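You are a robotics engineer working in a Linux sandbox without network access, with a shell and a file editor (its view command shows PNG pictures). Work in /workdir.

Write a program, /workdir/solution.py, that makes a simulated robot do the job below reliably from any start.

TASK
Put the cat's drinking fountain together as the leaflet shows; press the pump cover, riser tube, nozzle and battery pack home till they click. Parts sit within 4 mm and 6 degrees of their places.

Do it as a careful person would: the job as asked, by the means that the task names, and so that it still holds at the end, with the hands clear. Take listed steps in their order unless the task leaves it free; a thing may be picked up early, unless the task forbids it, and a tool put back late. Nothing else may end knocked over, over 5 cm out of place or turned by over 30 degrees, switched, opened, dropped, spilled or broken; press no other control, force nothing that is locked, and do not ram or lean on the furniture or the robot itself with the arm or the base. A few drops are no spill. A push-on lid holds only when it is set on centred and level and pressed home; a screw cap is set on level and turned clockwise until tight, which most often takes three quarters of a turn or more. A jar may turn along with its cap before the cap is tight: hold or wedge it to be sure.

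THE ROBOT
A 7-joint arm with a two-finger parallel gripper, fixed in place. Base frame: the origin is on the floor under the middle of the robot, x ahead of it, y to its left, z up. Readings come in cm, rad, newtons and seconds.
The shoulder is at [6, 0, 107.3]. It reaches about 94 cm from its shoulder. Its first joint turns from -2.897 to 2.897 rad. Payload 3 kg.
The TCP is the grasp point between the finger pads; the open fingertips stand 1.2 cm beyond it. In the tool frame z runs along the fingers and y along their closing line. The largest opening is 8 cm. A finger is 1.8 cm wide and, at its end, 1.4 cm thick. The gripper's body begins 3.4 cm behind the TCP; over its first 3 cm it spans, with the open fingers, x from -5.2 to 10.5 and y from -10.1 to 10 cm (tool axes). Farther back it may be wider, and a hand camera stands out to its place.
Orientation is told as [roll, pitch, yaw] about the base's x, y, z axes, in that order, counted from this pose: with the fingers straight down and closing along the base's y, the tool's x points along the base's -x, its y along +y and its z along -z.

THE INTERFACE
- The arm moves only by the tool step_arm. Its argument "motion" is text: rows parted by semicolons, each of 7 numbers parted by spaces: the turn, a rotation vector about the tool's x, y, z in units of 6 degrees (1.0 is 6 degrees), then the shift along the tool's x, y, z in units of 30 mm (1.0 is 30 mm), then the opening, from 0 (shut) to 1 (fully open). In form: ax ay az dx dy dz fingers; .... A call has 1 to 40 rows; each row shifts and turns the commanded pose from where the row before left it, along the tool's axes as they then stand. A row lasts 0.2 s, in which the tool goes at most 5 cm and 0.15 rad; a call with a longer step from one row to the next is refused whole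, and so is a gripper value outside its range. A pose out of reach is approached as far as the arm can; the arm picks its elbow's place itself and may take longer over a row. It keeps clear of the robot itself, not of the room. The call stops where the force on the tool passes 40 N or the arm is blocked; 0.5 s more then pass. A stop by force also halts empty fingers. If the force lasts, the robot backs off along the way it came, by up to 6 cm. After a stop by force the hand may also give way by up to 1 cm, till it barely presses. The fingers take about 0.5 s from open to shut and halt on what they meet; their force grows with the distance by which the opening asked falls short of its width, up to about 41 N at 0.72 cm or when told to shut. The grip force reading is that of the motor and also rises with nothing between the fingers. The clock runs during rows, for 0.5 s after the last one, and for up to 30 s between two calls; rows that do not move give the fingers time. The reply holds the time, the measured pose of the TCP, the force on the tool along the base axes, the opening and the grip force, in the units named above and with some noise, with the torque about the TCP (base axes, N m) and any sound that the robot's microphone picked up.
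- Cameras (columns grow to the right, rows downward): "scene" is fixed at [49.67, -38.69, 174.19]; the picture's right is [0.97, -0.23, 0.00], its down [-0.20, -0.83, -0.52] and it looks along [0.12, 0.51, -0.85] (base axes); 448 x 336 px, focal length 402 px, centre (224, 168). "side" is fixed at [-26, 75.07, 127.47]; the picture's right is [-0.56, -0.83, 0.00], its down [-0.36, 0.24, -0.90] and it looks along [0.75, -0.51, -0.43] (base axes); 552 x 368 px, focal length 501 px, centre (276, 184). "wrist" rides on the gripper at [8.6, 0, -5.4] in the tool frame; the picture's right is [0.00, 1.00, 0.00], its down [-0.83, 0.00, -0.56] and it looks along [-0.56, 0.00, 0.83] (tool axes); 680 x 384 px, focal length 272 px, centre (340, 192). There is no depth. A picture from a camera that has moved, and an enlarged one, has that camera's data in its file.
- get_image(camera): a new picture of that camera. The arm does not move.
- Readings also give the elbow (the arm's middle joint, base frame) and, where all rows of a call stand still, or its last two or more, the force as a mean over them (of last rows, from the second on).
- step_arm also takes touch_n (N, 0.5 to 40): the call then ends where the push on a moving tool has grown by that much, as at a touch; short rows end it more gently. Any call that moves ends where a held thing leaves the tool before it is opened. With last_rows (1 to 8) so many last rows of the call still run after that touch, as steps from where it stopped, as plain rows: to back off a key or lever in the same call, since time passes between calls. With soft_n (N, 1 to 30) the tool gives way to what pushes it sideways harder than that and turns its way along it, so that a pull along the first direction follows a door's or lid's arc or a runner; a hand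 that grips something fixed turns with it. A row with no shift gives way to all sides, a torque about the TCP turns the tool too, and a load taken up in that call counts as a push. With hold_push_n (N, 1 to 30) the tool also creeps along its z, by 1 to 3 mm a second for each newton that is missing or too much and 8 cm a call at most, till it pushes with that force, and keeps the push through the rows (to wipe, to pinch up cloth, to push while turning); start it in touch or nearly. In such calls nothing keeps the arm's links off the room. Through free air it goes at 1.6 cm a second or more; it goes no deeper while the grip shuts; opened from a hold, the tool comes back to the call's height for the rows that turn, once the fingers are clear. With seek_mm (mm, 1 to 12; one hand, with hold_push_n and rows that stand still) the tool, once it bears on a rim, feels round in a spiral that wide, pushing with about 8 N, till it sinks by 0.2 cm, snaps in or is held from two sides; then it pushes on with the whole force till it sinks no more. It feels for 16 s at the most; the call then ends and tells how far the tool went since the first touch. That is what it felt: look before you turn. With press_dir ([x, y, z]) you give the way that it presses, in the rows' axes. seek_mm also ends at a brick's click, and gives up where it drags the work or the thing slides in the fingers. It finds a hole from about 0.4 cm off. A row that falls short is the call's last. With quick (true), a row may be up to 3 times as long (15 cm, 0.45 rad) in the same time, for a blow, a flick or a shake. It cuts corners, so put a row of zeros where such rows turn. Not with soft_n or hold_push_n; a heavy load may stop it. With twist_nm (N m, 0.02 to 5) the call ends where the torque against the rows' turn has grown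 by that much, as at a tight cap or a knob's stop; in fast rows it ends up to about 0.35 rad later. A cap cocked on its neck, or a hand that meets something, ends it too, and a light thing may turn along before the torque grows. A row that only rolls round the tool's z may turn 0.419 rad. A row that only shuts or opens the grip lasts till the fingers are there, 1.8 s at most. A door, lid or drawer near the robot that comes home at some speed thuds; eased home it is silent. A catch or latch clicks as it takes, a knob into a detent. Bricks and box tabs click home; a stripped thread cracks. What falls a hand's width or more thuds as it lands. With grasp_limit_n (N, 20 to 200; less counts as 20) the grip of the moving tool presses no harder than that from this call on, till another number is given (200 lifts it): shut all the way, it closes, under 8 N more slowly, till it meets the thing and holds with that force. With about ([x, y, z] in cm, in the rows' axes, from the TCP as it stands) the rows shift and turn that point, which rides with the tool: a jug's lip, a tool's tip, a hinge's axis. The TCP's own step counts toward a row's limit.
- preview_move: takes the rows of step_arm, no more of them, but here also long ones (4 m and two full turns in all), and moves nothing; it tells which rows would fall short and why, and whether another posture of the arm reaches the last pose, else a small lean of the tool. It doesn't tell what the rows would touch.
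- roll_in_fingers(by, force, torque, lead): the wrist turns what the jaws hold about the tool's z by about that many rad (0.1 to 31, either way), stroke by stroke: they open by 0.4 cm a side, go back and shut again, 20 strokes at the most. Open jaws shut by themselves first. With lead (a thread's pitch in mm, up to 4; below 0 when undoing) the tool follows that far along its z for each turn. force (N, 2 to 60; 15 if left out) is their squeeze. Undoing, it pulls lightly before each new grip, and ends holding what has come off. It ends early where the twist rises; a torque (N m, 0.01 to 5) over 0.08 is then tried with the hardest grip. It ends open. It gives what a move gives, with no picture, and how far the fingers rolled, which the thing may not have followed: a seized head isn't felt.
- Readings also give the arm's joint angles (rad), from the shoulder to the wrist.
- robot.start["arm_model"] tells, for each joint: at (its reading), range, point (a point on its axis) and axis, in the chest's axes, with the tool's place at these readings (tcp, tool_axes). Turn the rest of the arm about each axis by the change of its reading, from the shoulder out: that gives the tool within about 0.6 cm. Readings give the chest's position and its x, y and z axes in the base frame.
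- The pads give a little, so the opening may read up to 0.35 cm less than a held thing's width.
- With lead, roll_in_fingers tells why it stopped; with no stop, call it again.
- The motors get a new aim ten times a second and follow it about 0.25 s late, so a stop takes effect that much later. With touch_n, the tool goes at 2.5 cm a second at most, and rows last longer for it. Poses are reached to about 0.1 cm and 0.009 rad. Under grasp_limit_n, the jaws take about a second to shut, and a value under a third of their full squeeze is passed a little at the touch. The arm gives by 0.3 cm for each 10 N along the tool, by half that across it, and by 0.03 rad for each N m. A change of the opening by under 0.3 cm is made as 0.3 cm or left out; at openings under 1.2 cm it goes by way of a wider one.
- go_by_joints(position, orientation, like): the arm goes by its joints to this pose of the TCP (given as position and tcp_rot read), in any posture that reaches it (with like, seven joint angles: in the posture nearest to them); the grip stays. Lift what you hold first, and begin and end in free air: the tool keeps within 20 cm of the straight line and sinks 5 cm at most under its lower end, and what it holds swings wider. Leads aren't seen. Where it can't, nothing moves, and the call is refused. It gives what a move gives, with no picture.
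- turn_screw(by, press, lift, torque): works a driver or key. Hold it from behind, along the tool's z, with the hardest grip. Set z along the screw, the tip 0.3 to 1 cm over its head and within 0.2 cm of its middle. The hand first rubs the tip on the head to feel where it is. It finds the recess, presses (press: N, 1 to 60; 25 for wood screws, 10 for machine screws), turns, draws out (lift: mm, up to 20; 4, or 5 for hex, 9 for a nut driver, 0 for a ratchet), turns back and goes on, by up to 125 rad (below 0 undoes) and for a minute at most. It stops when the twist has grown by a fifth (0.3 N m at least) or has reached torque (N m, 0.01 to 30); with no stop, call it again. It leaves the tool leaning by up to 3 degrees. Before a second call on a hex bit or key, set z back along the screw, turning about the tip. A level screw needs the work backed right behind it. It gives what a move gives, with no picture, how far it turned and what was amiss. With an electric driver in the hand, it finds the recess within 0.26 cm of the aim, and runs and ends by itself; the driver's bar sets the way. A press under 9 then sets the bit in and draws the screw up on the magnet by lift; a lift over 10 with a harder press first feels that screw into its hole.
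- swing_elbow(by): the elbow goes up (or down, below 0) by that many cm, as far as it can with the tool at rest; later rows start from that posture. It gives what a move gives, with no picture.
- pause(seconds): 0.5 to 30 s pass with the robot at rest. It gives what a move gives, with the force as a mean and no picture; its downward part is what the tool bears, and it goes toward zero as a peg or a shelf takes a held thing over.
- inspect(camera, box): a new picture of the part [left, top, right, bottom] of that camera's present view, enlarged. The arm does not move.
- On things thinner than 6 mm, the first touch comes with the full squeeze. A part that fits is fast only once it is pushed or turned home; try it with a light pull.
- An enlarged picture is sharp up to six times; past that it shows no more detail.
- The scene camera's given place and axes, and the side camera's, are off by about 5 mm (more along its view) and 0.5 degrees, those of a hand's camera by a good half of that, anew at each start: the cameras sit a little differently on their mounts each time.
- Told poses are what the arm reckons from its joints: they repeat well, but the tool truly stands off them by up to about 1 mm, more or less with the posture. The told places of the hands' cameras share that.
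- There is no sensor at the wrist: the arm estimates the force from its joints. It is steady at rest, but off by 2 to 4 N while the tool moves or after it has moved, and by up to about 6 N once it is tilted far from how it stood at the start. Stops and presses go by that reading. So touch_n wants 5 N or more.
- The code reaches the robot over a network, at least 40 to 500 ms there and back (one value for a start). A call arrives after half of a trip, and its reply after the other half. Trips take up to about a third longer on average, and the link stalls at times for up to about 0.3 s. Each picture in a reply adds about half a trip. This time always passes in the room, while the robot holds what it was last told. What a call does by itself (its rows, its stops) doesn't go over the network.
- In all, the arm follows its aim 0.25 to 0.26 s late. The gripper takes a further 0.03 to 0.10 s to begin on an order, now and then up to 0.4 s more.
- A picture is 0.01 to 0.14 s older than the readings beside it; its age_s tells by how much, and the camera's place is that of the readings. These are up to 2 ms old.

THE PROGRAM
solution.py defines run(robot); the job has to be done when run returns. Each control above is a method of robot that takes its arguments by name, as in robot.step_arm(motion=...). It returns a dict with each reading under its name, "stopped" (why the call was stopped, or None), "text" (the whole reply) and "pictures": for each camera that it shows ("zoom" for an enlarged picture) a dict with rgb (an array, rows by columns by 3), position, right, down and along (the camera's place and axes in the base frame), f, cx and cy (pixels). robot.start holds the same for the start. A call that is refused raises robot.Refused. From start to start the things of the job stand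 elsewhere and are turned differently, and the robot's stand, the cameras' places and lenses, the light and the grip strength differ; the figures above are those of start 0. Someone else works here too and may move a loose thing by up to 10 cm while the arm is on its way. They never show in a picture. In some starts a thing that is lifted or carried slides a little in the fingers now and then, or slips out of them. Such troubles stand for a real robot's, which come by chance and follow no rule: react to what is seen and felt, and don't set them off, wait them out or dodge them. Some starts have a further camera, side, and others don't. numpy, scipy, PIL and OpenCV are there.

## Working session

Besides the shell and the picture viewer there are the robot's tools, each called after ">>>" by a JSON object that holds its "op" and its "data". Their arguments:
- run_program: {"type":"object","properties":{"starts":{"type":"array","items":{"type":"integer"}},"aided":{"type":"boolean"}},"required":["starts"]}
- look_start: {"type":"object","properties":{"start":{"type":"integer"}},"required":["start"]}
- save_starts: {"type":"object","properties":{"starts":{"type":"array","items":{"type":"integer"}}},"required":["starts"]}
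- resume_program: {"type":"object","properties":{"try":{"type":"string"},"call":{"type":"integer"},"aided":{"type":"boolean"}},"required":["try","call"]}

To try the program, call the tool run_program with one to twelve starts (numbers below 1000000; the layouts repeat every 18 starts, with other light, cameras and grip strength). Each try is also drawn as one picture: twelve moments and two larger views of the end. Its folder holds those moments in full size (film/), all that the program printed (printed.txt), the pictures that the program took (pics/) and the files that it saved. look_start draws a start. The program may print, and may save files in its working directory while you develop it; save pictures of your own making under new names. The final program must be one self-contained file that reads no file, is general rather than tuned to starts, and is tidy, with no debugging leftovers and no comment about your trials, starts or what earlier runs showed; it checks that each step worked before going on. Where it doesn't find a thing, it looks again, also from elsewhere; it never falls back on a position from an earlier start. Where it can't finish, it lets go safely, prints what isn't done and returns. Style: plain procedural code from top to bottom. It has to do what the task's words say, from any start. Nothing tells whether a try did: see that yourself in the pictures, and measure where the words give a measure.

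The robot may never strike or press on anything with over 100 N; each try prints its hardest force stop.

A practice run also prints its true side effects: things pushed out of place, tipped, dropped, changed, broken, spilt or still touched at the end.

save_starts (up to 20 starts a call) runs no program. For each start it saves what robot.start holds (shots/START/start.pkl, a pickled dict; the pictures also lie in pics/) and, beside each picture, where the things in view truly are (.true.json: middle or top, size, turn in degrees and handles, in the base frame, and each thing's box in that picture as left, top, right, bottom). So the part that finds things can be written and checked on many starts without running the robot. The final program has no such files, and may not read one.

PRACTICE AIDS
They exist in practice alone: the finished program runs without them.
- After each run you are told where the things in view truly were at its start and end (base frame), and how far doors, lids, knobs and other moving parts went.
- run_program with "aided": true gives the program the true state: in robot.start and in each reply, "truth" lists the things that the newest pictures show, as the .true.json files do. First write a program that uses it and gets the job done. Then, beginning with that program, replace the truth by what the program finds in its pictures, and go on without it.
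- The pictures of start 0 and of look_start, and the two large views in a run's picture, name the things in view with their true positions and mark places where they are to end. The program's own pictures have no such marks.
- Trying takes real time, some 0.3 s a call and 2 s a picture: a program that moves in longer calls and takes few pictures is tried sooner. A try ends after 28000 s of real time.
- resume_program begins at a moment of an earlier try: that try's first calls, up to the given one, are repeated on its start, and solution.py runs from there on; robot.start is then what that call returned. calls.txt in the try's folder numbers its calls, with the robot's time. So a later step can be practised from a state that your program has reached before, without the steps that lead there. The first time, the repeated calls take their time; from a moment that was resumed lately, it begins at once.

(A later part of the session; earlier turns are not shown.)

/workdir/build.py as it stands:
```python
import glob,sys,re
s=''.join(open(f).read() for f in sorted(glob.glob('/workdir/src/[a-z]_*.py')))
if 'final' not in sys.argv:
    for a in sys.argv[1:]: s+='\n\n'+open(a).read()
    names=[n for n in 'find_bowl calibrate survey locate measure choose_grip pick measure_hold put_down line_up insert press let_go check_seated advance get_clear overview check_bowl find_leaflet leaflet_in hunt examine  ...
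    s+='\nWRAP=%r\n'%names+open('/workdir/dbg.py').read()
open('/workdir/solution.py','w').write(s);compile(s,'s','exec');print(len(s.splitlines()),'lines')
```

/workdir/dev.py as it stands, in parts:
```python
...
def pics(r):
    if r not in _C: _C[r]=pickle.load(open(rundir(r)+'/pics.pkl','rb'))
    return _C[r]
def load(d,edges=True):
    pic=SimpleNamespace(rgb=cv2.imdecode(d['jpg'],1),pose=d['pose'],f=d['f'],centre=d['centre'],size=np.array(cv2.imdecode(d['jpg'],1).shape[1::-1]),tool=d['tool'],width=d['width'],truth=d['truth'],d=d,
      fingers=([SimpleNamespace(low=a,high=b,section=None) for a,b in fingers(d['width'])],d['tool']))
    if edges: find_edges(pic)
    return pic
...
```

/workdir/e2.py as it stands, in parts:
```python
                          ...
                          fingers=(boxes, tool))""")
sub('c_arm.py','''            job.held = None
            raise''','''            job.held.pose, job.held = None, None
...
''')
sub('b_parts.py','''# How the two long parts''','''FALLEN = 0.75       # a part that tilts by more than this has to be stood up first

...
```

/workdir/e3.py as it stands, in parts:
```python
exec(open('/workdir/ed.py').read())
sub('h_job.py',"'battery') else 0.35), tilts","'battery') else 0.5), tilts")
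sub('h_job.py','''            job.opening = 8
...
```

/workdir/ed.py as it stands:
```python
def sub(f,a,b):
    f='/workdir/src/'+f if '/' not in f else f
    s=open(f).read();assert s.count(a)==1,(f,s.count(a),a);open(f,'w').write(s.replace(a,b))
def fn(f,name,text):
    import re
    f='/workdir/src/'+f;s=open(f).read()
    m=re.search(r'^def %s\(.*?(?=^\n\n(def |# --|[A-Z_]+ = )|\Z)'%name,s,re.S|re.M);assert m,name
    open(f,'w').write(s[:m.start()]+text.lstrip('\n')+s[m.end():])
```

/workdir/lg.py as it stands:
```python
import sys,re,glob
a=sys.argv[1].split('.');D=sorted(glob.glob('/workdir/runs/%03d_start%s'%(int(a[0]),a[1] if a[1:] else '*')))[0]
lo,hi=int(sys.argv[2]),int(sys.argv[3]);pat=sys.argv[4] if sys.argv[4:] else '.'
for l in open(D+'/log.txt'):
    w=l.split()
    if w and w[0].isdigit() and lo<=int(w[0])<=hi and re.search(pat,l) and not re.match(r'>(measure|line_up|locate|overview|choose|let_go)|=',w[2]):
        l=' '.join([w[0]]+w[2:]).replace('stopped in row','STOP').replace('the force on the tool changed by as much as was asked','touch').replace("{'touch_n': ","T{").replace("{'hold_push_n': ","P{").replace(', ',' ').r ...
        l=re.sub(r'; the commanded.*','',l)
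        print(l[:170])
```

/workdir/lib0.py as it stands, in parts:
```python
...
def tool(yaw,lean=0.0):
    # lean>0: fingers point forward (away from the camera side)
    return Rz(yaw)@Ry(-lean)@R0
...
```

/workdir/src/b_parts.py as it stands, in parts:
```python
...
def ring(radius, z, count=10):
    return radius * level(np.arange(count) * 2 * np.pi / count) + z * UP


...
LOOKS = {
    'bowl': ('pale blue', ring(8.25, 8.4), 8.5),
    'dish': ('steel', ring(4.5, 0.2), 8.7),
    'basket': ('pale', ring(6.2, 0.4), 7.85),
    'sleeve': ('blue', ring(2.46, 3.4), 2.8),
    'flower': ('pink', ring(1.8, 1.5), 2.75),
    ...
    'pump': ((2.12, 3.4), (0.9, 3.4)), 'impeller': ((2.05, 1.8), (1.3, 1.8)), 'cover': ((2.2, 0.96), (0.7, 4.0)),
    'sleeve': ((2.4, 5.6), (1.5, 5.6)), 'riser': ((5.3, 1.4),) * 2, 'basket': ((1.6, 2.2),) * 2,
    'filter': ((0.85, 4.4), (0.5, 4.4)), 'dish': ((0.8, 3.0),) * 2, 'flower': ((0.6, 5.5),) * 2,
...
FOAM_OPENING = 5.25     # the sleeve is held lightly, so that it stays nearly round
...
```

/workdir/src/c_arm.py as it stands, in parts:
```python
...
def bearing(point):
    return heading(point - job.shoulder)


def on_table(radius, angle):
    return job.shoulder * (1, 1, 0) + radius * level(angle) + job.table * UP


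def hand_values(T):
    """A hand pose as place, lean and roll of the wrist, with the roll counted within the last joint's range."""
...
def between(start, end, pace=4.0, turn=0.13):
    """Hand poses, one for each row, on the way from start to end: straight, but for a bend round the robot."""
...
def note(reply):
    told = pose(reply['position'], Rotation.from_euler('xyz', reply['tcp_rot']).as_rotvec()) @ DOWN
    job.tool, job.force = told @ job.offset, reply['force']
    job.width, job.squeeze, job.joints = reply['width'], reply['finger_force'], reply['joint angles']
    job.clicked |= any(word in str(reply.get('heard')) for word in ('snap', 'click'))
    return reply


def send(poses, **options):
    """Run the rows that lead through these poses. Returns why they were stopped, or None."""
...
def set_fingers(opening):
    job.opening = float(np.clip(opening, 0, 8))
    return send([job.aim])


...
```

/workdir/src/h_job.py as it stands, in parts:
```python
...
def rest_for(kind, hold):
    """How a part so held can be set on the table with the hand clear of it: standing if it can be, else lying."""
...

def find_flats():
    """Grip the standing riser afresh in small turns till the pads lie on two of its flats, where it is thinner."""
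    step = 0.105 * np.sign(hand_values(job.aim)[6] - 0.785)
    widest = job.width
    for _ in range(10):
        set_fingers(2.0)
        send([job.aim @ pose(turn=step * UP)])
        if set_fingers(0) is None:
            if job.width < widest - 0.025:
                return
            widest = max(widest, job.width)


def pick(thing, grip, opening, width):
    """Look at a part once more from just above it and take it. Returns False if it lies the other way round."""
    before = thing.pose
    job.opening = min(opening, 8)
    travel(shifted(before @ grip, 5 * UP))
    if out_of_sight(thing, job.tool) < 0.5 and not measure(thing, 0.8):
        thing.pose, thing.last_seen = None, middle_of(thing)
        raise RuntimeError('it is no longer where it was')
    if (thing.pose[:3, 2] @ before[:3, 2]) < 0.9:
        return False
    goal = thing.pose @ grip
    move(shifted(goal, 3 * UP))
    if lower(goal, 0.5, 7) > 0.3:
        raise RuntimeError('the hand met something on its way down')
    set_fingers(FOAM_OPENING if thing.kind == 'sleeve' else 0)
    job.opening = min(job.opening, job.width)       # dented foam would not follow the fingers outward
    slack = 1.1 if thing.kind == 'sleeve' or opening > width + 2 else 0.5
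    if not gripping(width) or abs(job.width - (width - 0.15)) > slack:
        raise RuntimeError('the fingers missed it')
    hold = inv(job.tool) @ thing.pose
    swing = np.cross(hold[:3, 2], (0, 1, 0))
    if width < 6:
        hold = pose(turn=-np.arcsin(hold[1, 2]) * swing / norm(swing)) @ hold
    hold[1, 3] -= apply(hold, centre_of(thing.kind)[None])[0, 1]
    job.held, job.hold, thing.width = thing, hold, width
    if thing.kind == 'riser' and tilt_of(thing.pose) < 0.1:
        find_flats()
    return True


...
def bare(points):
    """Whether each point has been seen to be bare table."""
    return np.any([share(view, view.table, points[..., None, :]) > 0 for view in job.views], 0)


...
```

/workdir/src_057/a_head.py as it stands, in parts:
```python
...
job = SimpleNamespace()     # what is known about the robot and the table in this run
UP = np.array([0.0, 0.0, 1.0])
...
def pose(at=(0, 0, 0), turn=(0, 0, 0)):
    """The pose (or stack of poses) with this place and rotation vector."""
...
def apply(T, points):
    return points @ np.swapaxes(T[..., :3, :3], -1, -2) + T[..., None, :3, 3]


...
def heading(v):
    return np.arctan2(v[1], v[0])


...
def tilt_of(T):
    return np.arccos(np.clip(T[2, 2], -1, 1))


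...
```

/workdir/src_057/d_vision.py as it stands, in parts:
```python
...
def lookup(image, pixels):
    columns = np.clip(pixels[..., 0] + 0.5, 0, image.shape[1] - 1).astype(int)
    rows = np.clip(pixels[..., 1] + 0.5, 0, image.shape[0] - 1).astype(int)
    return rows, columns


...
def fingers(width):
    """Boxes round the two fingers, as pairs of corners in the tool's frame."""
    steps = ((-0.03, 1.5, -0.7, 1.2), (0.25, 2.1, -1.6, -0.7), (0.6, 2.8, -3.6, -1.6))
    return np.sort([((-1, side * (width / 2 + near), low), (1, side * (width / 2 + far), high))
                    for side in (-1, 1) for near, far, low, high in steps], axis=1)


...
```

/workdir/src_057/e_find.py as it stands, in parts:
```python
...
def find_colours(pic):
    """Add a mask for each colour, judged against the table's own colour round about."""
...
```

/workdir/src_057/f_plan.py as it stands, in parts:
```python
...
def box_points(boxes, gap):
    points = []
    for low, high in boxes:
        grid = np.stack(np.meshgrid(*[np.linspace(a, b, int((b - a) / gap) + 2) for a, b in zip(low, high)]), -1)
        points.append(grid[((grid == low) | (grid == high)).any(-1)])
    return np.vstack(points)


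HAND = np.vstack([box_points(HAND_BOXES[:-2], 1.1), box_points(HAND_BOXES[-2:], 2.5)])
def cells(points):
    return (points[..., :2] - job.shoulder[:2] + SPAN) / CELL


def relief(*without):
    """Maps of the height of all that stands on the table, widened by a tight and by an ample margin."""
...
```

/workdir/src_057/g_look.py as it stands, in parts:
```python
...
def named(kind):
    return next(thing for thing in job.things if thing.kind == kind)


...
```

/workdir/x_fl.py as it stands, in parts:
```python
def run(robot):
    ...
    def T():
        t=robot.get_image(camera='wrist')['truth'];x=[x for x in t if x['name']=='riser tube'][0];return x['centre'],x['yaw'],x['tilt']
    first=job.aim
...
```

```bash
cd /workdir && cat > x_gl.py <<'EOF'
def run(robot):
    job.robot, job.offset, job.mount_error, job.clicked = robot, np.eye(4), np.eye(4), False
    note(robot.start);job.aim, job.opening, job.held,job.hold,job.leaflet,job.things,job.table = job.tool, 0, None,None,None,[],74
    job.shoulder=np.array([6,0,107.3])
    def T():
        t=robot.get_image(camera='wrist')['truth'];x=[x for x in t if x['name']=='riser tube']
        if not x: return None
        x=x[0];return np.round(apply(inv(job.tool),np.array([x['centre']]))[0],2).tolist(),round((np.degrees(heading(job.tool[:3,1]))-x['yaw'])%30),x['tilt']
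    first=job.aim;rnd=np.random.default_rng(1)
    S=dict(a=0,c=np.zeros(3))
    def at(a,dz=0): return pose(S['c']+dz*UP)@first@pose(turn=np.radians(a)*UP)
    def go(a,dz=0): send(between(job.aim,at(a,dz)))
    def close(lim,op=0):
        job.opening=op;z=job.tool[2,3];st=send([job.aim],grasp_limit_n=lim);return '%.2f%s%s'%(job.width,'!' if st else '','(%.2f>%.2f)'%(z,job.tool[2,3]) if abs(z-job.tool[2,3])>.09 else '')
    def recentre(dz):
        set_fingers(2.0);go(0,dz)
        t=T();d=job.tool[:3,:3]@np.array(t[0]);S['c']=S['c']+d*(1,1,0)
        return t
    for dz in (-1.0,-1.0,-1.0,-1.0,-1.0,-1.0,-1.0,-1.0,-1.6,-1.6,-1.6,-1.6,-.5,-.5,-.5,-.5,0,0,0,0):
        out=[]
        t=recentre(dz);a=(t[1]-15)
        for k in range(20):
            set_fingers(2.0);go(a+rnd.uniform(-4,4),dz+rnd.uniform(-.2,.2))
            out.append(close(200))
        set_fingers(2.0);go(a+15,dz)
        out.append('/'+close(20))
        print(dz,t,' '.join(out).replace('1.3',''))
        if job.width<1.375: return
EOF
python3 build.py x_gl.py
```

```text
1773 lines
```

>>> {"op": "resume_program", "data": {"try": "063_start16", "call": 218, "aided": true}}

```text
start 16: the program ran to its end; ended at 1305 s after 1122 calls; force stops 14, the hardest at 40 N; side effects: wj riser is still touched; picture: runs/066_start16/film.png
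truly, at the start (base frame, cm): cat fountain bowl middle [20.5, 48.2, 78.2], turned 2.0 degrees; fountain pump middle [1.7, 40.3, 75.3], turned 88.0 degrees; impeller middle [2.3, 50.2, 75.3], turned -93.0 degrees; foam sleeve middle [2.3, 57.6, 75.7], turned 85.0 degrees; filter basket middle [-14.5, 53.0, 75.7], turned -35.0 degrees; carbon filter middle [13.2, 64.3, 74.8], turned -50.0 degrees; carbon filter middle [54.2, 39.3, 74.8], turned 121.0 degrees; carbon filter middle [20.5, 34.0, 74.8], turned -72.0 degrees; steel drinking dish middle [55.5, 63.5, 75.1], turned 56.0 degrees; flower spout middle [45.2, 45.8, 74.8], turned 113.0 degrees; pump cover middle [-17.6, 32.8, 75.6], turned 157.0 degrees; riser tube middle [10.0, 32.5, 74.9], turned 92.0 degrees; nozzle middle [28.4, 65.9, 74.8], turned -154.0 degrees; battery pack middle [36.7, 32.9, 75.0], turned 172.0 degrees; small drying block middle [-5.5, 37.8, 74.8], turned 0.0 degrees; fountain leaflet middle [16.3, 80.1, 87.3], turned -3.0 degrees
truly, at the end (base frame, cm): cat fountain bowl middle [20.5, 48.2, 78.2], turned 2.0 degrees; foam sleeve middle [18.6, 48.0, 76.7], turned 57.0 degrees; filter basket middle [-14.5, 53.0, 75.7], turned -35.0 degrees; carbon filter middle [13.2, 64.3, 74.8], turned -50.0 degrees; carbon filter middle [54.2, 39.3, 74.8], turned 121.0 degrees; carbon filter middle [20.5, 34.0, 74.8], turned -72.0 degrees; steel drinking dish middle [55.5, 63.5, 75.1], turned 56.0 degrees; flower spout middle [45.2, 45.8, 74.8], turned 113.0 degrees; pump cover middle [18.7, 48.2, 78.4], turned 115.0 degrees; riser tube middle [38.6, 59.6, 77.8], turned -58.0 degrees; nozzle middle [28.4, 65.9, 74.8], turned -154.0 degrees; battery pack middle [36.7, 32.9, 75.0], turned 172.0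 degrees; fountain leaflet middle [16.3, 80.1, 87.3], turned -3.0 degrees
-1.0 ([-0.03, -0.06, 1.78], 15, 0) 4 6 4 4 4 4 8 2.22! 4 4 6 8 4 6 8 6 4 4 6 6 /1.41
-1.0 ([0.25, 0.15, 1.75], 13, 0) 4 4 4 6 6 6 6 4 4!(79.65>79.81) 4 4 4 4 8 4 8 4 4 4 6 /1.41
-1.0 ([0.12, 0.14, 1.7], 14, 0) 4 4 4 4 8 6 6 4 4!(79.43>79.67) 6 6 4 4 4 6 9 8 4 4 4 /1.41
-1.0 ([0.09, 0.09, 1.82], 15, 0) 4 4 6 4 4 4 8 4 6 4 8 8 6 6 4 8 6 6 4 4 /1.41
-1.0 ([0.06, 0.05, 1.8], 13, 0) 4(79.66>79.79) 4 4!(79.35>79.61) 6 4 6 4 4 6 9 6 8 8 4 4!(79.47>79.56) 4 8 8 6 6 /1.41
-1.0 ([-0.05, -0.0, 1.84], 11, 0) 4 4 4 6 4 4 4(79.60>79.86) 4 4 8 6 4 4 4 4 4 6 6 4(79.65>80.05) 4 /1.41
-1.0 ([0.05, 0.12, 1.84], 15, 0) 6 6 1.81! 4 4 4 6 6 4 6 8 6 8 8 6 8 4 4!(79.32>80.05) 8 6(79.10>79.20) /1.41
-1.0 ([-0.37, -0.07, 1.61], 14, 0) 4(79.11>79.20) 6 8 8 6 8 8 6 4(79.39>79.79) 4 4 6 6 8 8 6 6 6 4(79.36>79.45) 8 /1.41
-1.6 ([-0.07, 0.02, 1.02], 15, 0) 6 8 4 6 8 6 8 4 8 8 4 4 6 6 6 4 6 6 6 4 /1.41
-1.6 ([0.06, 0.04, 1.07], 15, 0) 6 6 8 6 4 4 6 8 4 8 6 8 4 6 4 6 4 4 8 4 /1.41
-1.6 ([0.01, 0.03, 1.06], 13, 0) 8(78.85>78.94) 6 4 4 4 6 4 6 9 9 8 8 8 6 8 6 8 8 8 4 /1.41
-1.6 ([-0.1, 0.03, 1.05], 10, 0) 8 6 6 6 8 6 4 6 8 6 8 6 6 6 8 4!(78.62>79.11) 4 6 6 8 /1.41
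-0.5 ([-0.17, -0.03, 1.78], 14, 0) 6 8 8 4 4!(79.49>79.85) 4 4 4 4 4 6 6 8 4 4 4 4 4 6 4 /1.41
-0.5 ([0.19, -0.0, 2.05], 13, 0) 4 6 6 4 4 4 6 4!(79.90>80.12) 8 4 9 8 8 8 4!(79.80>80.12) 8 4 4(80.05>80.64) 4 4 /8
-0.5 ([-0.63, -0.12, 2.26], 12, 0) 8 6 6 4 4(79.88>80.34) 4 4 4 4(79.98>80.10) 4!(79.92>80.33) 6 6 6 4 6 6 4 6 4!(79.82>80.63) 6 /1.41
-0.5 ([-0.36, -0.05, 2.07], 13, 0) 4 6 8 6 4(79.77>79.87) 4(79.91>80.02) 4 4 8 2.06! 8 4 8 4 6 6 4 4(80.10>80.20) 8 8 /1.41
0 ([0.12, 0.07, 2.81], 12, 0) 1 4 4 8 4 3(80.41>80.65) 8 6(80.52>80.64) 1 1 1 1 1 1 1 1 1 1 1 1 /1
calls 1122 pics 0 cpu 3 t 1305.2
```

```bash
cd /workdir && python3 - <<'EOF'
s=open('x_gl.py').read()
i=s.index('    for dz in (')
s=s[:i]+'''    for mode in 'aaaaabbbbbccccc':
        dz=-1.2
        out=[]
        t=recentre(dz);a=(t[1]-15)
        for k in range(20):
            set_fingers(2.0);go(a+rnd.uniform(-3,3)+(15 if mode=='c' else 0),dz+rnd.uniform(-.2,.2))
            out.append(close(200 if mode=='c' else 20))
            if mode=='b': out[-1]+='>'+close(200)
        print(mode,t,' '.join(out).replace('1.3','').replace('1.41','C'))
'''
open('x_gl.py','w').write(s)
EOF
python3 build.py x_gl.py
```

```text
1772 lines
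```

>>> {"op": "resume_program", "data": {"try": "063_start16", "call": 218, "aided": true}}

```text
start 16: the program ran to its end; ended at 1223 s after 1045 calls; force stops 2, the hardest at 40 N; side effects: wj riser is still touched; picture: runs/067_start16/film.png
truly, at the start (base frame, cm): cat fountain bowl middle [20.5, 48.2, 78.2], turned 2.0 degrees; fountain pump middle [1.7, 40.3, 75.3], turned 88.0 degrees; impeller middle [2.3, 50.2, 75.3], turned -93.0 degrees; foam sleeve middle [2.3, 57.6, 75.7], turned 85.0 degrees; filter basket middle [-14.5, 53.0, 75.7], turned -35.0 degrees; carbon filter middle [13.2, 64.3, 74.8], turned -50.0 degrees; carbon filter middle [54.2, 39.3, 74.8], turned 121.0 degrees; carbon filter middle [20.5, 34.0, 74.8], turned -72.0 degrees; steel drinking dish middle [55.5, 63.5, 75.1], turned 56.0 degrees; flower spout middle [45.2, 45.8, 74.8], turned 113.0 degrees; pump cover middle [-17.6, 32.8, 75.6], turned 157.0 degrees; riser tube middle [10.0, 32.5, 74.9], turned 92.0 degrees; nozzle middle [28.4, 65.9, 74.8], turned -154.0 degrees; battery pack middle [36.7, 32.9, 75.0], turned 172.0 degrees; small drying block middle [-5.5, 37.8, 74.8], turned 0.0 degrees; fountain leaflet middle [16.3, 80.1, 87.3], turned -3.0 degrees
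truly, at the end (base frame, cm): cat fountain bowl middle [20.5, 48.2, 78.2], turned 2.0 degrees; foam sleeve middle [18.6, 48.0, 76.7], turned 57.0 degrees; filter basket middle [-14.5, 53.0, 75.7], turned -35.0 degrees; carbon filter middle [13.2, 64.3, 74.8], turned -50.0 degrees; carbon filter middle [54.2, 39.3, 74.8], turned 121.0 degrees; carbon filter middle [20.5, 34.0, 74.8], turned -72.0 degrees; steel drinking dish middle [55.5, 63.5, 75.1], turned 56.0 degrees; flower spout middle [45.2, 45.8, 74.8], turned 113.0 degrees; pump cover middle [18.7, 48.2, 78.4], turned 115.0 degrees; riser tube middle [38.2, 59.1, 77.8], turned -44.0 degrees; nozzle middle [28.4, 65.9, 74.8], turned -154.0 degrees; battery pack middle [36.7, 32.9, 75.0], turned 172.0 degrees; fountain leaflet middle [16.3, 80.1, 87.3], turned -3.0 degrees
a ([-0.03, -0.06, 1.53], 15, 0) 4 6 4 8 6 8 4 4 6 6 8 6 8 6 4 6 8 8 6 6
a ([-0.01, 0.05, 1.52], 14, 0) 4 4 6 4 6 6 6 4 8 8 4 6 8 4 8 4 8 6 6 6
a ([-0.01, 0.02, 1.51], 14, 0) 6 6 6 6 6 4 6 8 6 4 6 8 8 4 8 6 4 6 4 4
a ([0.08, 0.01, 1.51], 15, 0) 4 6 6 8 6 4 8 8 6 6 6 4 6 4 6 8 6 6 4 4
a ([-0.05, -0.03, 1.52], 13, 0) 6 6 4 4 6 4 4 6 8 6 6 8 8 6 4 4 8 8 6 8
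b ([0.02, -0.08, 1.53], 14, 0) 4>4 4>4 4>4 6>6 4>4 8>8 6>6 6>6 6>6 6>6 6>6 6>6 6>6 6>6 4>4 6>6 6>6 8>8 8>8 6>6
b ([-0.11, -0.01, 1.56], 15, 0) 6>6 6>6 6>6 6>6 6>6 6>6 4>4 6>6 6>6 6>6 6>6 4>4 8>8 6>6 8>8 4>4 6>6 6>6 8>8 6>6
b ([-0.02, 0.03, 1.5], 14, 0) 4>4 6>6 8>8 4>4 4>4 8>8 6>6 8>8 4>4 6>6 4>4 6>6 6>6 4>4 4>4 8>8 6>6 6>6 4>4 4>4
b ([-0.11, 0.08, 1.5], 12, 0) 4>4 8>8 4>4 4>4 4>4 6>6 8>8 4>4 8>8 8>8 4>4 4>4 6>6 4>4 6>6 4>4 4>4 6>6 4>4 4>4
b ([0.01, 0.09, 1.57], 12, 0) 6>6 6>6 4>4 8>8 6>6 6>6 6>6 6>6 6>6 6>6 4>4 4>4 8>8 6>6 6>6 4>4 4>4 4>4 6>6 4>4
c ([-0.07, 0.01, 1.6], 11, 0) C C C C C 9 9(79.00>79.12) C 8 9 9 9 9 9 8 4 4 4 4 8
c ([0.12, 0.08, 1.55], 27, 0) C C C 6(79.46>79.63) 6 6 4 6 6 6 4! 4 4 8 4 4 6 4 4 8
c ([-0.02, 0.1, 1.55], 14, 0) C C C C C C C 8 4(79.10>79.20) 4 4 6 4 6 6 6 8 6(79.23>79.33) 8 4
c ([-0.06, 0.06, 1.59], 28, 0) C C C C C C C C C 9 C C C C C C C C C 9
c ([-0.11, 0.13, 1.59], 0, 0) 9 6 8 6 4(79.17>79.36) 4 4 4 4 4 6 4 6 4 6 4 6 4!(79.19>79.31) 4 4
calls 1045 pics 0 cpu 3 t 1222.7
```

```bash
cd /workdir
cat > e9.py <<'EOF'
exec(open('/workdir/ed.py').read())
fn('c_arm.py','set_fingers','''def set_fingers(opening, **options):
    job.opening = float(np.clip(opening, 0, 8))
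    return send([job.aim], **options)


def grasp():
    """Shut the fingers gently, so that they do not jolt the part, and only then squeeze with their full force."""
    set_fingers(0, grasp_limit_n=20)
    set_fingers(0, grasp_limit_n=200)
''')
fn('h_job.py','find_flats','''def find_flats():
    """Feel round the standing riser with light grips, then hold it by two of its twelve flats, where it is thinnest."""
    for _ in range(3):
        start, widths = job.aim, []
        turns = np.arange(5) * np.pi / 30 * np.sign(hand_values(start)[6] - 0.785)
        for turn in turns:
            set_fingers(2.0)
            send([start @ pose(turn=turn * UP)])
            set_fingers(0, grasp_limit_n=20)
            widths.append(job.width)
        thinnest = turns[2] + np.angle(-np.exp(12j * (turns - turns[2])) @ widths) / 12
        set_fingers(2.0)
        send(between(job.aim, start @ pose(turn=thinnest * UP)))
        grasp()
        if job.width < np.mean(widths) - 0.005:
            return
''')
sub('h_job.py',"""    set_fingers(FOAM_OPENING if thing.kind == 'sleeve' else 0)
    job.opening = min(job.opening, job.width)       # dented foam would not follow the fingers outward
""","""    if thing.kind == 'sleeve':
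        set_fingers(FOAM_OPENING)
        job.opening = min(job.opening, job.width)       # dented foam would not follow the fingers outward
    else:
        grasp()
""")
sub('b_parts.py',"'riser': ((5.3, 1.4),) * 2","'riser': ((4.1, 1.4),) * 2")
EOF
cat ed.py; python3 e9.py; python3 lg.py 63.10 0 2000 | grep -n -B12 -A6 REFUSED | cut -c1-260 | head -80
```

```text
def sub(f,a,b):
    f='/workdir/src/'+f if '/' not in f else f
    s=open(f).read();assert s.count(a)==1,(f,s.count(a),a);open(f,'w').write(s.replace(a,b))
def fn(f,name,text):
    import re
    f='/workdir/src/'+f;s=open(f).read()
    m=re.search(r'^def %s\(.*?(?=^\n\n(def |# --|[A-Z_]+ = )|\Z)'%name,s,re.S|re.M);assert m,name
    open(f,'w').write(s[:m.start()]+text.lstrip('\n')+s[m.end():])
205-197 fit#50 riser q0.87 d [ 0.02 0 0 ] [0 0 -0.] ERR [0.13 -0.14 -0.06] tilt 94.6/94
206-197 fit#50 riser q0.37 d [ 0.1 -0.74 0 ] [ 0 0 -0.5] ERR [0.18 -0.88 -0.06] tilt 94.6/94
207-198 step 1 [36.23 -8.53 78.88] [0.0 -0.154 -1.494] F [-1.6 1.3 2.4] w 3.13 0.0 Q 0.6 0.2 -0.8 3.0 -0.3 -0.0 1.6
208-199 step 7 T{7} [36.23 -8.55 75.79] [-0.007 -0.148 -1.492] F [0.0 1.5 1.5] w 3.13 0.0 Q 0.3 0.3 -0.6 2.9 -0.3 -0.1 1.6
209-200 step 1 [36.22 -8.55 75.81] [-0.005 -0.148 -1.493] F [-0.6 1.2 1.9] w 1.26 31.7 Q 0.3 0.3 -0.6 2.9 -0.3 -0.1 1.6
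210-201 step 3 [36.25 -8.55 78.25] [-0.007 -0.148 -1.493] F [-0.3 0.6 -0.2] w 1.26 32.4 Q 0.5 0.2 -0.7 3.0 -0.3 -0.0 1.6
211-202 step 2 [36.27 -8.53 82.27] [-0.007 -0.147 -1.493] F [-1.9 1.2 0.8] w 1.26 32.5 Q 1.6 0.8 -1.4 2.9 1.4 0.7 0.4
212-203 fit#51 riser q0.86 d [-0.02 -0.01 -0.11] [0 -0.3 0.1] ERR [0.08 -0.05 0.06] tilt 94.9/95
213-203 >put_down
214-204 step 10 [40.47 -9.87 110.09] [-0.002 -0.002 -0.277] F [0.3 1.0 -0.8] w 1.26 32.1 Q 2.0 0.9 -2.4 2.5 0.6 1.3 -0.5
215-205 step 1 [40.7 -9.68 109.93] [-0.002 -0.002 -0.276] F [0.2 -0.9 0.9] w 1.26 32.0 Q 2.0 0.9 -2.4 2.5 0.6 1.3 -0.5
216-206 step 1 [40.51 -9.77 110.0] [0.011 0.004 -0.276] F [0.1 -0.3 -0.7] w 1.26 32.1 Q 2.0 0.9 -2.4 2.5 0.6 1.4 -0.5
217:207 REFUSED go_by_joints it found no way there; nothing moved
218-207 !BUG solution.py" line 772 in unwind| note(job.robot.go_by_joints(position=place orientation=[0 0 toward] like=[toward 0 0 2.2 0 1.1 0]))| ~~~~~~~~~~~~~~~~~~~~~~^^^^^
219-207 !BUG solution.py" line 772 in unwind| note(job.robot.go_by_joints(position=place orientation=[0 0 toward] like=[toward 0 0 2.2 0 1.1 0]))| ~~~~~~~~~~~~~~~~~~~~~~^^^^^
220-207 >get_clear
221-208 step 4 [40.51 -9.87 114.94] [0.009 0.004 -0.276] F [-0.2 0.3 -0.4] w 1.26 31.7 Q 1.9 0.9 -2.5 2.4 0.5 1.5 -0.5
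222-208 >put_down
223-209 step 2 [40.57 -9.93 109.99] [-0.002 -0.002 -0.276] F [0.1 0.4 1.1] w 1.26 31.7 Q 2.0 0.9 -2.4 2.5 0.6 1.3 -0.5
224:210 REFUSED go_by_joints it found no way there; nothing moved
225-210 !BUG solution.py" line 772 in unwind| note(job.robot.go_by_joints(position=place orientation=[0 0 toward] like=[toward 0 0 2.2 0 1.1 0]))| ~~~~~~~~~~~~~~~~~~~~~~^^^^^
226-211 step 40 T{6} [40.55 -9.89 93.99] [-0.002 0.0 -0.276] F [-0.3 -0.3 1.7] w 1.26 32.3 Q 1.9 0.6 -2.1 2.8 0.8 0.9 -0.5
227-212 step 40 T{6} [40.44 -9.89 77.93] [-0.002 0.0 -0.276] F [0.1 0.3 1.2] w 1.26 32.5 Q 0.7 0.4 -0.8 2.7 1.1 0.3 -0.8
228-213 step 7 T{6} [40.48 -9.91 75.87] [-0.002 -0.005 -0.276] F [-0.2 1.2 3.1] w 1.26 32.4 STOP 7: the force on the tool passed its limit at 40 N (the readings are from afte
229-214 step 1 T{6} [40.47 -9.91 75.86] [-0.002 -0.005 -0.276] F [-3.2 2.7 9.1] w 1.26 32.2 STOP 1: touch
230-215 step 1 [40.47 -9.91 75.86] [-0.002 -0.005 -0.276] F [-0.5 2.0 1.0] w 2.56 0.0 Q 0.6 0.5 -0.6 2.7 1.3 0.3 -0.9
```

```bash
cd /workdir && python3 lg.py 63.8 168 192 | cut -c1-330; python3 lg.py 63.17 420 445 | cut -c1-330
```

```text
168 step 1 [76.44 36.59 78.62] [-0.004 0.703 2.333] F [1.2 1.4 3.3] w 6.19 0.1 Q 0.6 1.2 -0.0 1.0 -0.8 1.0 -1.3
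169 step 7 T{7} [76.46 36.56 75.59] [-0.003 0.703 2.335] F [1.6 2.9 4.6] w 6.19 0.0 Q 0.6 1.3 -0.0 0.9 -0.8 1.0 -1.2
170 step 1 [76.48 36.58 75.7] [-0.005 0.702 2.333] F [1.5 3.0 6.3] w 1.32 34.6 Q 0.6 1.3 -0.0 0.9 -0.8 1.0 -1.2
171 step 3 [76.46 36.52 78.01] [-0.003 0.703 2.335] F [1.0 2.1 2.4] w 1.32 35.0 Q 0.6 1.2 -0.0 1.0 -0.8 1.0 -1.3
172 step 2 [76.43 36.56 82.09] [-0.003 0.703 2.335] F [0.9 2.8 1.6] w 1.32 35.0 Q 0.6 1.1 -0.0 1.0 -0.8 1.0 -1.3
173 fit#42 riser q0.75 d [0.08 0.07 0.19] [0 -1.9 1. ] ERR [0.18 -0.04 0.06] tilt 94.4/94
173 >put_down
173 ! no free spot on the table can be reached
173 ! no free spot on the table can be reached
173 >get_clear
174 step 4 [76.41 36.46 87.02] [-0.003 0.703 2.335] F [1.3 1.1 1.7] w 1.32 34.5 Q 0.6 1.0 -0.0 1.1 -0.8 1.1 -1.3
174 >put_down
174 ! no free spot on the table can be reached
175 step 29 T{6} [76.33 36.66 75.68] [-0.003 0.703 2.335] F [1.2 1.5 4.2] w 1.29 35.0 STOP 29: touch
176 step 1 T{6} [76.46 36.64 75.69] [-0.005 0.703 2.335] F [0.5 2.6 5.4] w 1.29 34.7 Q 0.6 1.3 -0.0 0.9 -0.8 1.0 -1.2
177 step 1 [76.48 36.46 75.57] [0.004 0.698 2.341] F [1.0 1.4 3.9] w 2.6 0.1 Q 0.6 1.3 -0.0 0.9 -0.8 1.0 -1.3
178 step 3 [76.45 36.53 78.13] [0.004 0.698 2.341] F [1.5 1.8 2.5] w 2.6 0.1 Q 0.6 1.2 -0.0 1.0 -0.8 1.0 -1.3
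179 step 2 [76.42 36.49 82.09] [0.001 0.7 2.341] F [1.9 1.6 1.4] w 2.6 0.1 Q 0.6 1.1 -0.0 1.0 -0.8 1.0 -1.3
180 step 1 [76.46 36.49 82.15] [0.0 0.7 2.339] F [2.1 1.8 1.7] w 3.61 0.0 Q 0.6 1.1 -0.0 1.0 -0.8 1.0 -1.3
181 step 4 [76.46 36.53 87.14] [0.0 0.7 2.341] F [1.7 1.9 1.9] w 3.61 0.0 Q 0.6 1.0 -0.0 1.1 -0.8 1.1 -1.3
181 >check_bowl
183 step 17 [66.68 20.02 106.05] [0.003 0.166 0.321] F [0.7 2.1 -3.0] w 8.01 0.0 Q 0.4 0.4 -0.0 1.5 0.0 1.4 -0.0
184 fit#43 bowl q0.65 d [-0.06 0.01 0 ] [ 0 0 -0.] ERR [0.1 0.07 -0.01] tilt 0.0/0
184 >examine riser
186 step 6 [72.85 35.58 89.22] [-0.001 0.0 -0.036] F [1.2 2.1 -0.2] w 8.01 0.0 Q 0.5 0.9 -0.0 1.2 0.0 1.1 0.5
189 step 4 [73.27 33.27 89.19] [-0.002 0.002 0.459] F [1.5 1.9 1.2] w 8.01 0.0 Q 0.4 0.8 0.0 1.3 -0.0 1.0 0.0
192 step 5 [75.06 31.25 89.19] [0.005 0.002 1.009] F [0.5 1.3 -0.6] w 8.01 0.1 Q 0.3 0.9 0.1 1.2 -0.1 1.1 -0.5
420 fit#95 battery q0.78 d [ 0.07 0.02 0 ] [0 0 0.] ERR [0.24 -0.14 0.02] tilt 90.0/90
421 step 1 [30.29 72.32 78.55] [0.004 -0.051 -2.592] F [1.4 -0.6 -0.7] w 5.64 0.1 Q 0.9 1.2 0.5 1.0 -0.5 1.1 -2.3
422 step 6 T{7} [30.42 72.33 75.52] [0.004 -0.051 -2.592] F [-0.1 -1.9 0.7] w 5.64 0.0 Q 1.0 1.2 0.5 1.0 -0.5 1.1 -2.3
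423 step 1 [30.43 72.33 75.52] [0.004 -0.051 -2.592] F [0.0 -1.5 0.7] w 3.97 28.3 Q 1.0 1.2 0.5 1.0 -0.5 1.1 -2.3
424 step 3 [30.37 72.32 78.06] [0.004 -0.051 -2.592] F [-0.5 0.2 0.4] w 3.97 27.9 Q 0.9 1.2 0.5 1.0 -0.5 1.1 -2.3
425 step 2 [30.42 72.31 82.0] [0.003 -0.049 -2.592] F [-1.8 0.1 0.1] w 3.97 28.1 Q 0.9 1.1 0.5 1.1 -0.5 1.1 -2.3
426 fit#96 battery q0.76 d [-0.08 -0.06 -0.01] [-0.2 0.4 0.6] ERR [0.15 -0.1 0.05] tilt 89.5/90
426 >put_down
426 ! no free spot on the table can be reached
426 ! no free spot on the table can be reached
426 >get_clear
427 step 4 [30.46 72.33 86.99] [0.004 -0.05 -2.592] F [0.6 -0.7 0.1] w 3.97 27.5 Q 0.9 1.0 0.6 1.1 -0.5 1.2 -2.3
427 >put_down
427 ! no free spot on the table can be reached
428 step 29 T{6} [30.45 72.35 75.49] [0.005 -0.049 -2.592] F [1.2 0.3 1.1] w 3.97 27.8 Q 1.0 1.2 0.5 1.0 -0.5 1.1 -2.3
429 step 1 [30.41 72.34 75.39] [0.005 -0.049 -2.592] F [1.5 0.9 -0.2] w 5.26 0.1 Q 1.0 1.2 0.5 1.0 -0.5 1.1 -2.3
430 step 3 [30.35 72.35 77.87] [0.005 -0.049 -2.592] F [0.0 -0.4 0.9] w 5.26 0.0 Q 0.9 1.2 0.5 1.0 -0.5 1.1 -2.3
431 step 2 [30.43 72.28 81.85] [0.005 -0.049 -2.592] F [0.6 0.3 0.2] w 5.26 0.0 Q 0.9 1.1 0.5 1.1 -0.5 1.1 -2.3
432 step 1 [30.42 72.3 81.86] [0.005 -0.049 -2.592] F [0.5 0.4 0.5] w 6.27 0.1 Q 0.9 1.1 0.5 1.1 -0.5 1.1 -2.3
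433 step 4 [30.39 72.35 86.85] [0.005 -0.049 -2.592] F [0.0 -0.1 0.9] w 6.27 0.1 Q 0.9 1.0 0.6 1.1 -0.5 1.2 -2.3
433 >check_bowl
435 step 1 [30.46 72.25 89.0] [0.005 -0.049 -2.592] F [0.2 -0.2 1.5] w 7.96 0.0 Q 0.9 1.0 0.6 1.1 -0.5 1.2 -2.3
436 step 20 [21.98 44.6 111.76] [0.007 0.448 1.22] F [0.6 -2.8 1.5] w 7.96 0.0 Q 0.8 0.0 0.4 1.9 -0.0 1.7 0.0
437 fit#97 dish q0.87 d [0.03 0.02 0 ] [ 0 0 -0.] ERR [0.04 -0.12 0.04] tilt 0.0/0
437 >examine battery
439 step 12 [23.94 72.42 89.49] [-0.005 0.002 -0.239] F [0.2 0.1 1.1] w 7.96 0.1 Q 1.2 0.8 0.2 1.3 -0.2 1.0 1.7
440 step 1 [24.01 72.44 88.86] [-0.004 0.002 -0.236] F [0.6 0.1 0.7] w 7.96 0.0 Q 1.2 0.8 0.2 1.3 -0.2 1.0 1.6
443 step 12 [26.8 66.89 88.89] [0.0 -0.003 1.269] F [-0.7 -1.5 0.1] w 7.96 0.1 Q 0.9 0.7 0.5 1.6 -0.4 0.9 0.2
```

```bash
cd /workdir && cat dev.py | head -60
```

```text
import glob,pickle,sys,time
for f in sorted(glob.glob('/workdir/src/[a-z]_*.py')): exec(compile(open(f).read(),f,'exec'))
from PIL import Image
NAMES={'cat fountain bowl':'bowl','fountain pump':'pump','impeller':'impeller','pump cover':'cover','foam sleeve':'sleeve','riser tube':'riser','filter basket':'basket','carbon filter':'filter','steel drinking dish':'dish','flower spout':'flower','nozzle':'nozzle','battery pack':'battery','small drying block':'block','fountain leaflet':'leaflet'}
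def old(f,c=np.zeros(6),w=None):
    d=pickle.load(open(f,'rb'));p=d['pic'];tool=np.eye(4);tool[:3,:3]=d['R'];tool[:3,3]=d['p']
    A=np.array([p['right'],p['down'],p['along']]).T;A=Rotation.from_matrix(A).as_matrix()
    T=np.eye(4);T[:3,:3]=Rotation.from_rotvec(d['R']@c[3:6]).as_matrix()@A;T[:3,3]=p['position']+d['R']@c[:3]
    w=d.get('w',8) if w is None else w
    pic=SimpleNamespace(rgb=p['rgb'],pose=T,f=p['f'],centre=np.array([p['cx'],p['cy']])-.5,tool=tool,width=w,fingers=([SimpleNamespace(low=a,high=b,section=None) for a,b in fingers(w)],tool),truth=d.get('truth'))
    find_edges(pic);return pic
def overlay(pic,things,edges=False,sc=1,text=None):
    im=cv2.resize(pic.rgb,None,fx=sc,fy=sc,interpolation=cv2.INTER_CUBIC).copy()
    if edges:
        for u,v in pic.edges.data[:,:2]: im[int(np.clip((v+.5)*sc,0,im.shape[0]-1)),int(np.clip((u+.5)*sc,0,im.shape[1]-1))]=(0,255,255)
    for k,(sh,T) in enumerate(things):
        pts,_=shown(pic,sh,T,[t for j,t in enumerate(things) if j!=k])
        for u,v in project(pic,apply(T,pts)): cv2.circle(im,(int(((u+.5)*sc-.5)*16),int(((v+.5)*sc-.5)*16)),14,(255,0,0),-1,cv2.LINE_AA,4)
    if text: cv2.putText(im,text,(3,14),0,.5,(255,255,0),1)
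    return im
def sheet(ims,out,cols=3,sc=1.):
    h,w=ims[0].shape[:2];ims=[cv2.resize(i,(int(w*sc),int(h*sc)),interpolation=cv2.INTER_AREA) for i in ims]
    while len(ims)%cols: ims.append(ims[0]*0)
    Image.fromarray(np.vstack([np.hstack(ims[i:i+cols]) for i in range(0,len(ims),cols)])).save(out)
def bowl_truth(t):
    b=[x for x in t if x['name']=='cat fountain bowl'][0];y=np.radians(b['yaw']);return np.array([*b['centre'][:2],74])-1.8*level(y),y
np.set_printoptions(precision=3,suppress=True,linewidth=170)
def rundir(r):
    a=str(r).split('.');return sorted(glob.glob('/workdir/runs/%03d_start%s'%(int(a[0]),a[1] if a[1:] else '*')))[0]
_C={}
def pics(r):
    if r not in _C: _C[r]=pickle.load(open(rundir(r)+'/pics.pkl','rb'))
    return _C[r]
def load(d,edges=True):
    pic=SimpleNamespace(rgb=cv2.imdecode(d['jpg'],1),pose=d['pose'],f=d['f'],centre=d['centre'],size=np.array(cv2.imdecode(d['jpg'],1).shape[1::-1]),tool=d['tool'],width=d['width'],truth=d['truth'],d=d,
      fingers=([SimpleNamespace(low=a,high=b,section=None) for a,b in fingers(d['width'])],d['tool']))
    if edges: find_edges(pic)
    return pic
import json
def rawpics(r):
    out=[]
    for f in sorted(x for x in glob.glob(rundir(r)+'/pics/*.png') if '/000_' not in x and ('wrist' in x or 'zoom' in x)): out.append(f)
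    return out
def loadraw(f,r,w=8):
    j=json.load(open(f[:-3]+'json'));j0=json.load(open('/workdir/start0/pics/000_wrist.json'))
    mount=inv(pose((40.18,-14.36,107.59),(0,0,.002))@DOWN)@camera_of(j0);T=camera_of(j);tool=T@inv(mount)
    pic=SimpleNamespace(rgb=cv2.imread(f)[...,::-1].copy(),pose=T,f=j['f'],centre=np.array([j['cx'],j['cy']])-.5,size=np.array(cv2.imread(f).shape[1::-1]),tool=tool,width=w,fingers=([SimpleNamespace(low=a,high=b,section=None) for a,b in fingers(w)],tool))
    find_edges(pic);return pic
def true_start(n):
    t={}
    for f in glob.glob('/workdir/shots/%d/pics/*.true.json'%n):
        j=json.load(open(f));j=j if isinstance(j,list) else j.get('things',j)
        for x in j: t[(x['name'],tuple(x.get('centre') or x.get('middle')))]=x
    return list(t.values())
```

```bash
cd /workdir && cat > t_pd.py <<'EOF'
exec(open('dev.py').read())
def state(r,i):
    P=pics(r);d=P[i]
    job.shoulder=np.array([6,0,107.3]);job.table=d['table'];job.middle=d['middle'];job.leaflet=d['leaflet'];job.tool=job.aim=d['tool']
    job.things=[SimpleNamespace(kind=k,pose=T,fitted=f,width=2,mishaps=0) for k,T,f in d['things']]
    job.held=[t for t in job.things if t.kind==d['held'] and not t.fitted][0] if d['held'] else None
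    job.hold=inv(d['tool'])@d['fits'][0]['T'];job.toward=bearing(job.middle);job.opening=0;job.random=np.random.default_rng(0)
    job.views=[]
    for e in P:
        if e['where'].startswith('survey'):
            p=load(e,False);find_colours(p);job.views.append(SimpleNamespace(pose=p.pose,f=p.f,centre=p.centre,size=p.size,table=p.masks['table']))
if __name__=='__main__':
  for r,i,w in (('63.8',42,1.4),('63.17',96,4)):
    state(r,i);thing=job.held;thing.width=w
    maps, radius, rest = relief(thing), LOOKS[thing.kind][2], rest_for(thing.kind, job.hold)
    spots = np.array([on_table(r, job.toward + a) for r in np.arange(34, 68, 3.0) for a in np.arange(-1.5, 1.5, 3.5 / r)])
    rings = spots[:, None] + np.vstack([ring(r, 0, 16) for r in np.arange(0.5, radius + 3, 1.0)])
    free = (maps[1][lookup(maps[1], cells(rings))].max(1) == 0) & (bare(rings[:, -16:]).mean(1) > 0.9)
    spots = spots[free & (norm(spots - named('bowl').pose[:3, 3], axis=1) > 20)]
    print(len(spots),'tilt',tilt_of(rest))
    h=pose((0,0,job.table))@rest@inv(job.hold)
    print('hand',h,'body',apply(h,HAND)[:,2].min()-job.table,'fing',apply(h,box_points(fingers(w+1.5),.6))[:,2].min()-job.table,apply(h,box_points(fingers(2),.6))[:,2].min()-job.table)
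EOF
python3 t_pd.py
```

```text
37 tilt 1.4901161193847656e-08
hand [[-0.588  0.     0.809 -0.722]
 [-0.012  1.    -0.008  0.006]
 [-0.809 -0.014 -0.588 79.442]
 [ 0.     0.     0.     1.   ]] body 0.3796928994705979 fing 3.8998925447094877 3.9063139288393955
48 tilt 0.0
hand [[-0.059 -0.    -0.998  0.505]
 [-0.01   1.     0.001  0.002]
 [ 0.998  0.01  -0.059 79.53 ]
 [ 0.     0.     0.     1.   ]] body 0.45703625229892 fing 4.400604148384971 4.417775200985318
```

```bash
cd /workdir && grep -h "go_by_joints" -B1 runs/0[5-6]*/log.txt | grep -v "BUG" | sed -e 's/F \[.*Q/Q/' | cut -c1-190 | head -60; cat > x_j.py <<'EOF'
def run(robot):
    job.robot, job.offset, job.mount_error, job.clicked = robot, np.eye(4), np.eye(4), False
    note(robot.start);job.aim, job.opening, job.held,job.hold,job.leaflet,job.things,job.table = job.tool, 0, None,None,None,[],74
    job.shoulder=np.array([6,0,107.3])
    toward=float(bearing(job.tool[:3,3]));print(job.joints,toward)
    for r,t in ((50,toward),(42,toward),(58,toward),(50,toward+.5),(50,toward-.5)):
        try:
            note(robot.go_by_joints(position=[float(v) for v in on_table(r,t)+36*UP],orientation=[0,0,t],like=[t,0,0,2.2,0,1.1,0]));print('ok',r,t,job.joints);break
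        except robot.Refused as e: print(r,t,e)
EOF
python3 build.py x_j.py
```

```text
   5  556.3 step 2  [48.86, -25.79, 109.95] [0.004, 0.007, -0.543] Q -1.8 -0.4 1.1 2.2 0.4 1.2 -0.3
   7  556.3 go_by_joints [48.89, -25.84, 109.95] [0.006, 0.009, -0.539] None Q [-0.527, -0.155, -0.016, 2.171, 0.003, 1.136, -0.005]
--
 582  764.0   step 7  [30.5, 43.56, 109.99] [0.005, -0.002, 1.056] Q -0.8 0.5 2.0 2.2 -0.5 1.2 0.4
 583  764.0   go_by_joints [24.8, 46.28, 109.94] [0.0, 0.002, 1.185] None Q [1.143, -0.164, 0.04, 2.182, 0.009, 1.126, -0.007]
--
 101  142.0   step 14  [45.44, -8.84, 109.98] [-0.004, -0.002, -0.23] Q 0.6 -0.6 -0.7 2.4 -0.4 1.2 0.4
 102  142.0   go_by_joints [50.08, -23.67, 110.0] [-0.004, 0.0, -0.494] None Q [-0.463, -0.162, -0.028, 2.178, -0.009, 1.126, 0.009]
--
 231  342.3   step 1  [37.6, -24.08, 109.94] [-0.004, -0.002, -0.65] Q 1.5 0.8 -2.3 2.4 0.6 1.3 -0.5
 232  342.3   go_by_joints [50.02, -23.63, 109.95] [-0.002, 0.005, -0.496] None Q [-0.475, -0.162, -0.016, 2.178, -0.003, 1.129, 0.007]
--
 284  437.6   step 14  [37.46, -25.8, 110.09] [0.002, -0.004, -0.696] Q -0.0 -0.6 -0.6 2.4 -0.3 1.2 0.3
 285  437.6   go_by_joints [50.06, -23.64, 109.95] [-0.004, 0.003, -0.49] None Q [-0.478, -0.161, -0.012, 2.178, -0.005, 1.127, 0.003]
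--
 400  624.3   step 13  [41.13, -18.87, 110.0] [0.002, 0.005, -0.496] Q 1.9 0.6 -2.5 2.5 0.4 1.2 -0.3
 401  624.3   go_by_joints [50.09, -23.63, 110.03] [-0.002, -0.002, -0.494] None Q [-0.456, -0.164, -0.035, 2.182, -0.007, 1.124, 0.007]
--
 488  786.2   step 14  [37.44, -25.96, 110.03] [-0.002, -0.004, -0.691] Q 0.2 -0.6 -0.8 2.4 -0.5 1.2 0.4
 489  786.2   go_by_joints [50.06, -23.61, 109.99] [-0.002, 0.0, -0.497] None Q [-0.469, -0.164, -0.021, 2.182, -0.007, 1.124, 0.01]
--
 519  831.4   step 6  [38.02, -24.76, 110.02] [0.004, 0.0, -0.653] Q 1.4 0.8 -2.2 2.4 0.6 1.4 -0.6
 520  831.4   go_by_joints [50.08, -23.65, 109.97] [0.004, 0.0, -0.489] None Q [-0.452, -0.164, -0.04, 2.18, -0.003, 1.124, -0.002]
--
 590  966.9   step 14  [37.37, -25.8, 110.07] [0.0, -0.002, -0.691] Q 0.2 -0.7 -0.8 2.4 -0.5 1.2 0.4
 591  966.9   go_by_joints [50.06, -23.64, 109.95] [-0.002, -0.002, -0.496] None Q [-0.476, -0.164, -0.014, 2.183, -0.003, 1.121, 0.007]
--
 704 1150.8   step 13  [41.07, -18.99, 109.91] [0.004, -0.002, -0.492] Q 1.7 0.7 -2.4 2.5 0.5 1.3 -0.4
 705 1150.8   go_by_joints [50.03, -23.67, 109.95] [0.004, -0.002, -0.492] None Q [-0.456, -0.164, -0.037, 2.182, -0.003, 1.122, 0.002]
--
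 183  203.7   step 5  [-12.67, 40.01, 109.96] [-0.002, -0.003, 2.005] Q -0.0 0.6 2.2 2.3 -0.5 1.3 0.4
 184  203.7   go_by_joints [19.89, 48.04, 109.93] [0.0, -0.003, 1.29] None Q [1.236, -0.166, 0.051, 2.183, 0.01, 1.119, -0.007]
--
 212  240.6   step 5  [-14.86, 39.33, 110.07] [0.0, 0.003, 2.058] Q 0.0 0.6 2.2 2.3 -0.5 1.3 0.4
 213  240.6   go_by_joints [24.15, 46.63, 109.99] [0.0, 0.0, 1.199] None Q [1.124, -0.162, 0.073, 2.178, 0.014, 1.126, -0.009]
--
 506  616.7    step 15  [25.8, -43.93, 109.87] [0.002, -0.007, -1.15] Q 0.1 -0.6 -1.1 2.2 -0.6 1.3 0.4
 507  616.7    go_by_joints [45.13, -31.17, 110.01] [-0.005, 0.0, -0.675] None Q [-0.654, -0.162, -0.014, 2.18, -0.009, 1.124, 0.009]
--
 171  214.4   step 13  [-10.62, 36.21, 109.98] [0.004, -0.002, 1.998] Q 0.0 0.9 2.2 2.4 -0.7 1.4 0.6
 172  214.4   go_by_joints [28.34, 44.74, 109.98] [0.002, 0.002, 1.11] None Q [1.068, -0.162, 0.037, 2.18, 0.009, 1.127, -0.01]
--
 430  518.2   step 8  [39.21, 37.47, 110.07] [0.002, 0.0, 0.845] Q -0.7 0.9 1.9 2.1 -0.8 1.5 0.6
 431  518.2   go_by_joints [19.48, 48.14, 110.1] [-0.003, 0.004, 1.301] None Q [1.243, -0.162, 0.052, 2.175, 0.005, 1.133, -0.007]
--
 175  199.7   step 13  [-21.15, 37.07, 110.07] [0.0, -0.002, 2.199] Q 0.4 0.8 2.0 2.3 -0.7 1.4 0.6
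 176  199.7   go_by_joints [22.25, 47.31, 110.11] [0.002, -0.002, 1.241] None Q [1.182, -0.166, 0.056, 2.18, 0.012, 1.126, -0.01]
--
 202  239.5   step 13  [-21.01, 37.11, 110.13] [-0.002, 0.003, 2.204] Q 0.4 0.8 2.0 2.3 -0.7 1.4 0.6
 203  239.5   go_by_joints [22.29, 47.23, 110.09] [0.002, -0.002, 1.239] None Q [1.185, -0.166, 0.051, 2.182, 0.012, 1.124, -0.009]
--
 243  295.1   step 9  [-21.79, 33.45, 110.11] [0.005, -0.004, 2.274] Q 0.6 1.2 2.1 2.3 -1.0 1.7 0.8
 244  295.1   go_by_joints [22.2, 47.35, 110.1] [0.002, -0.002, 1.243] None Q [1.138, -0.164, 0.098, 2.178, 0.019, 1.126, -0.017]
--
 571  830.1   step 13  [-12.23, 32.2, 109.97] [-0.001, -0.002, 2.087] Q 0.1 1.0 2.2 2.5 -0.7 1.5 0.7
 572  830.1   go_by_joints [28.74, 44.49, 110.04] [0.0, 0.002, 1.102] None Q [1.089, -0.164, 0.009, 2.178, 0.002, 1.127, -0.005]
--
 259  360.1   step 14  [41.14, 10.29, 110.01] [-0.002, -0.003, 0.286] Q 1.1 -0.8 -0.7 2.5 -0.5 1.3 0.4
 260  360.1   go_by_joints [45.24, 31.06, 109.97] [-0.002, 0.0, 0.665] None Q [0.66, -0.162, 0.01, 2.18, 0.0, 1.124, 0.005]
--
1768 lines
```

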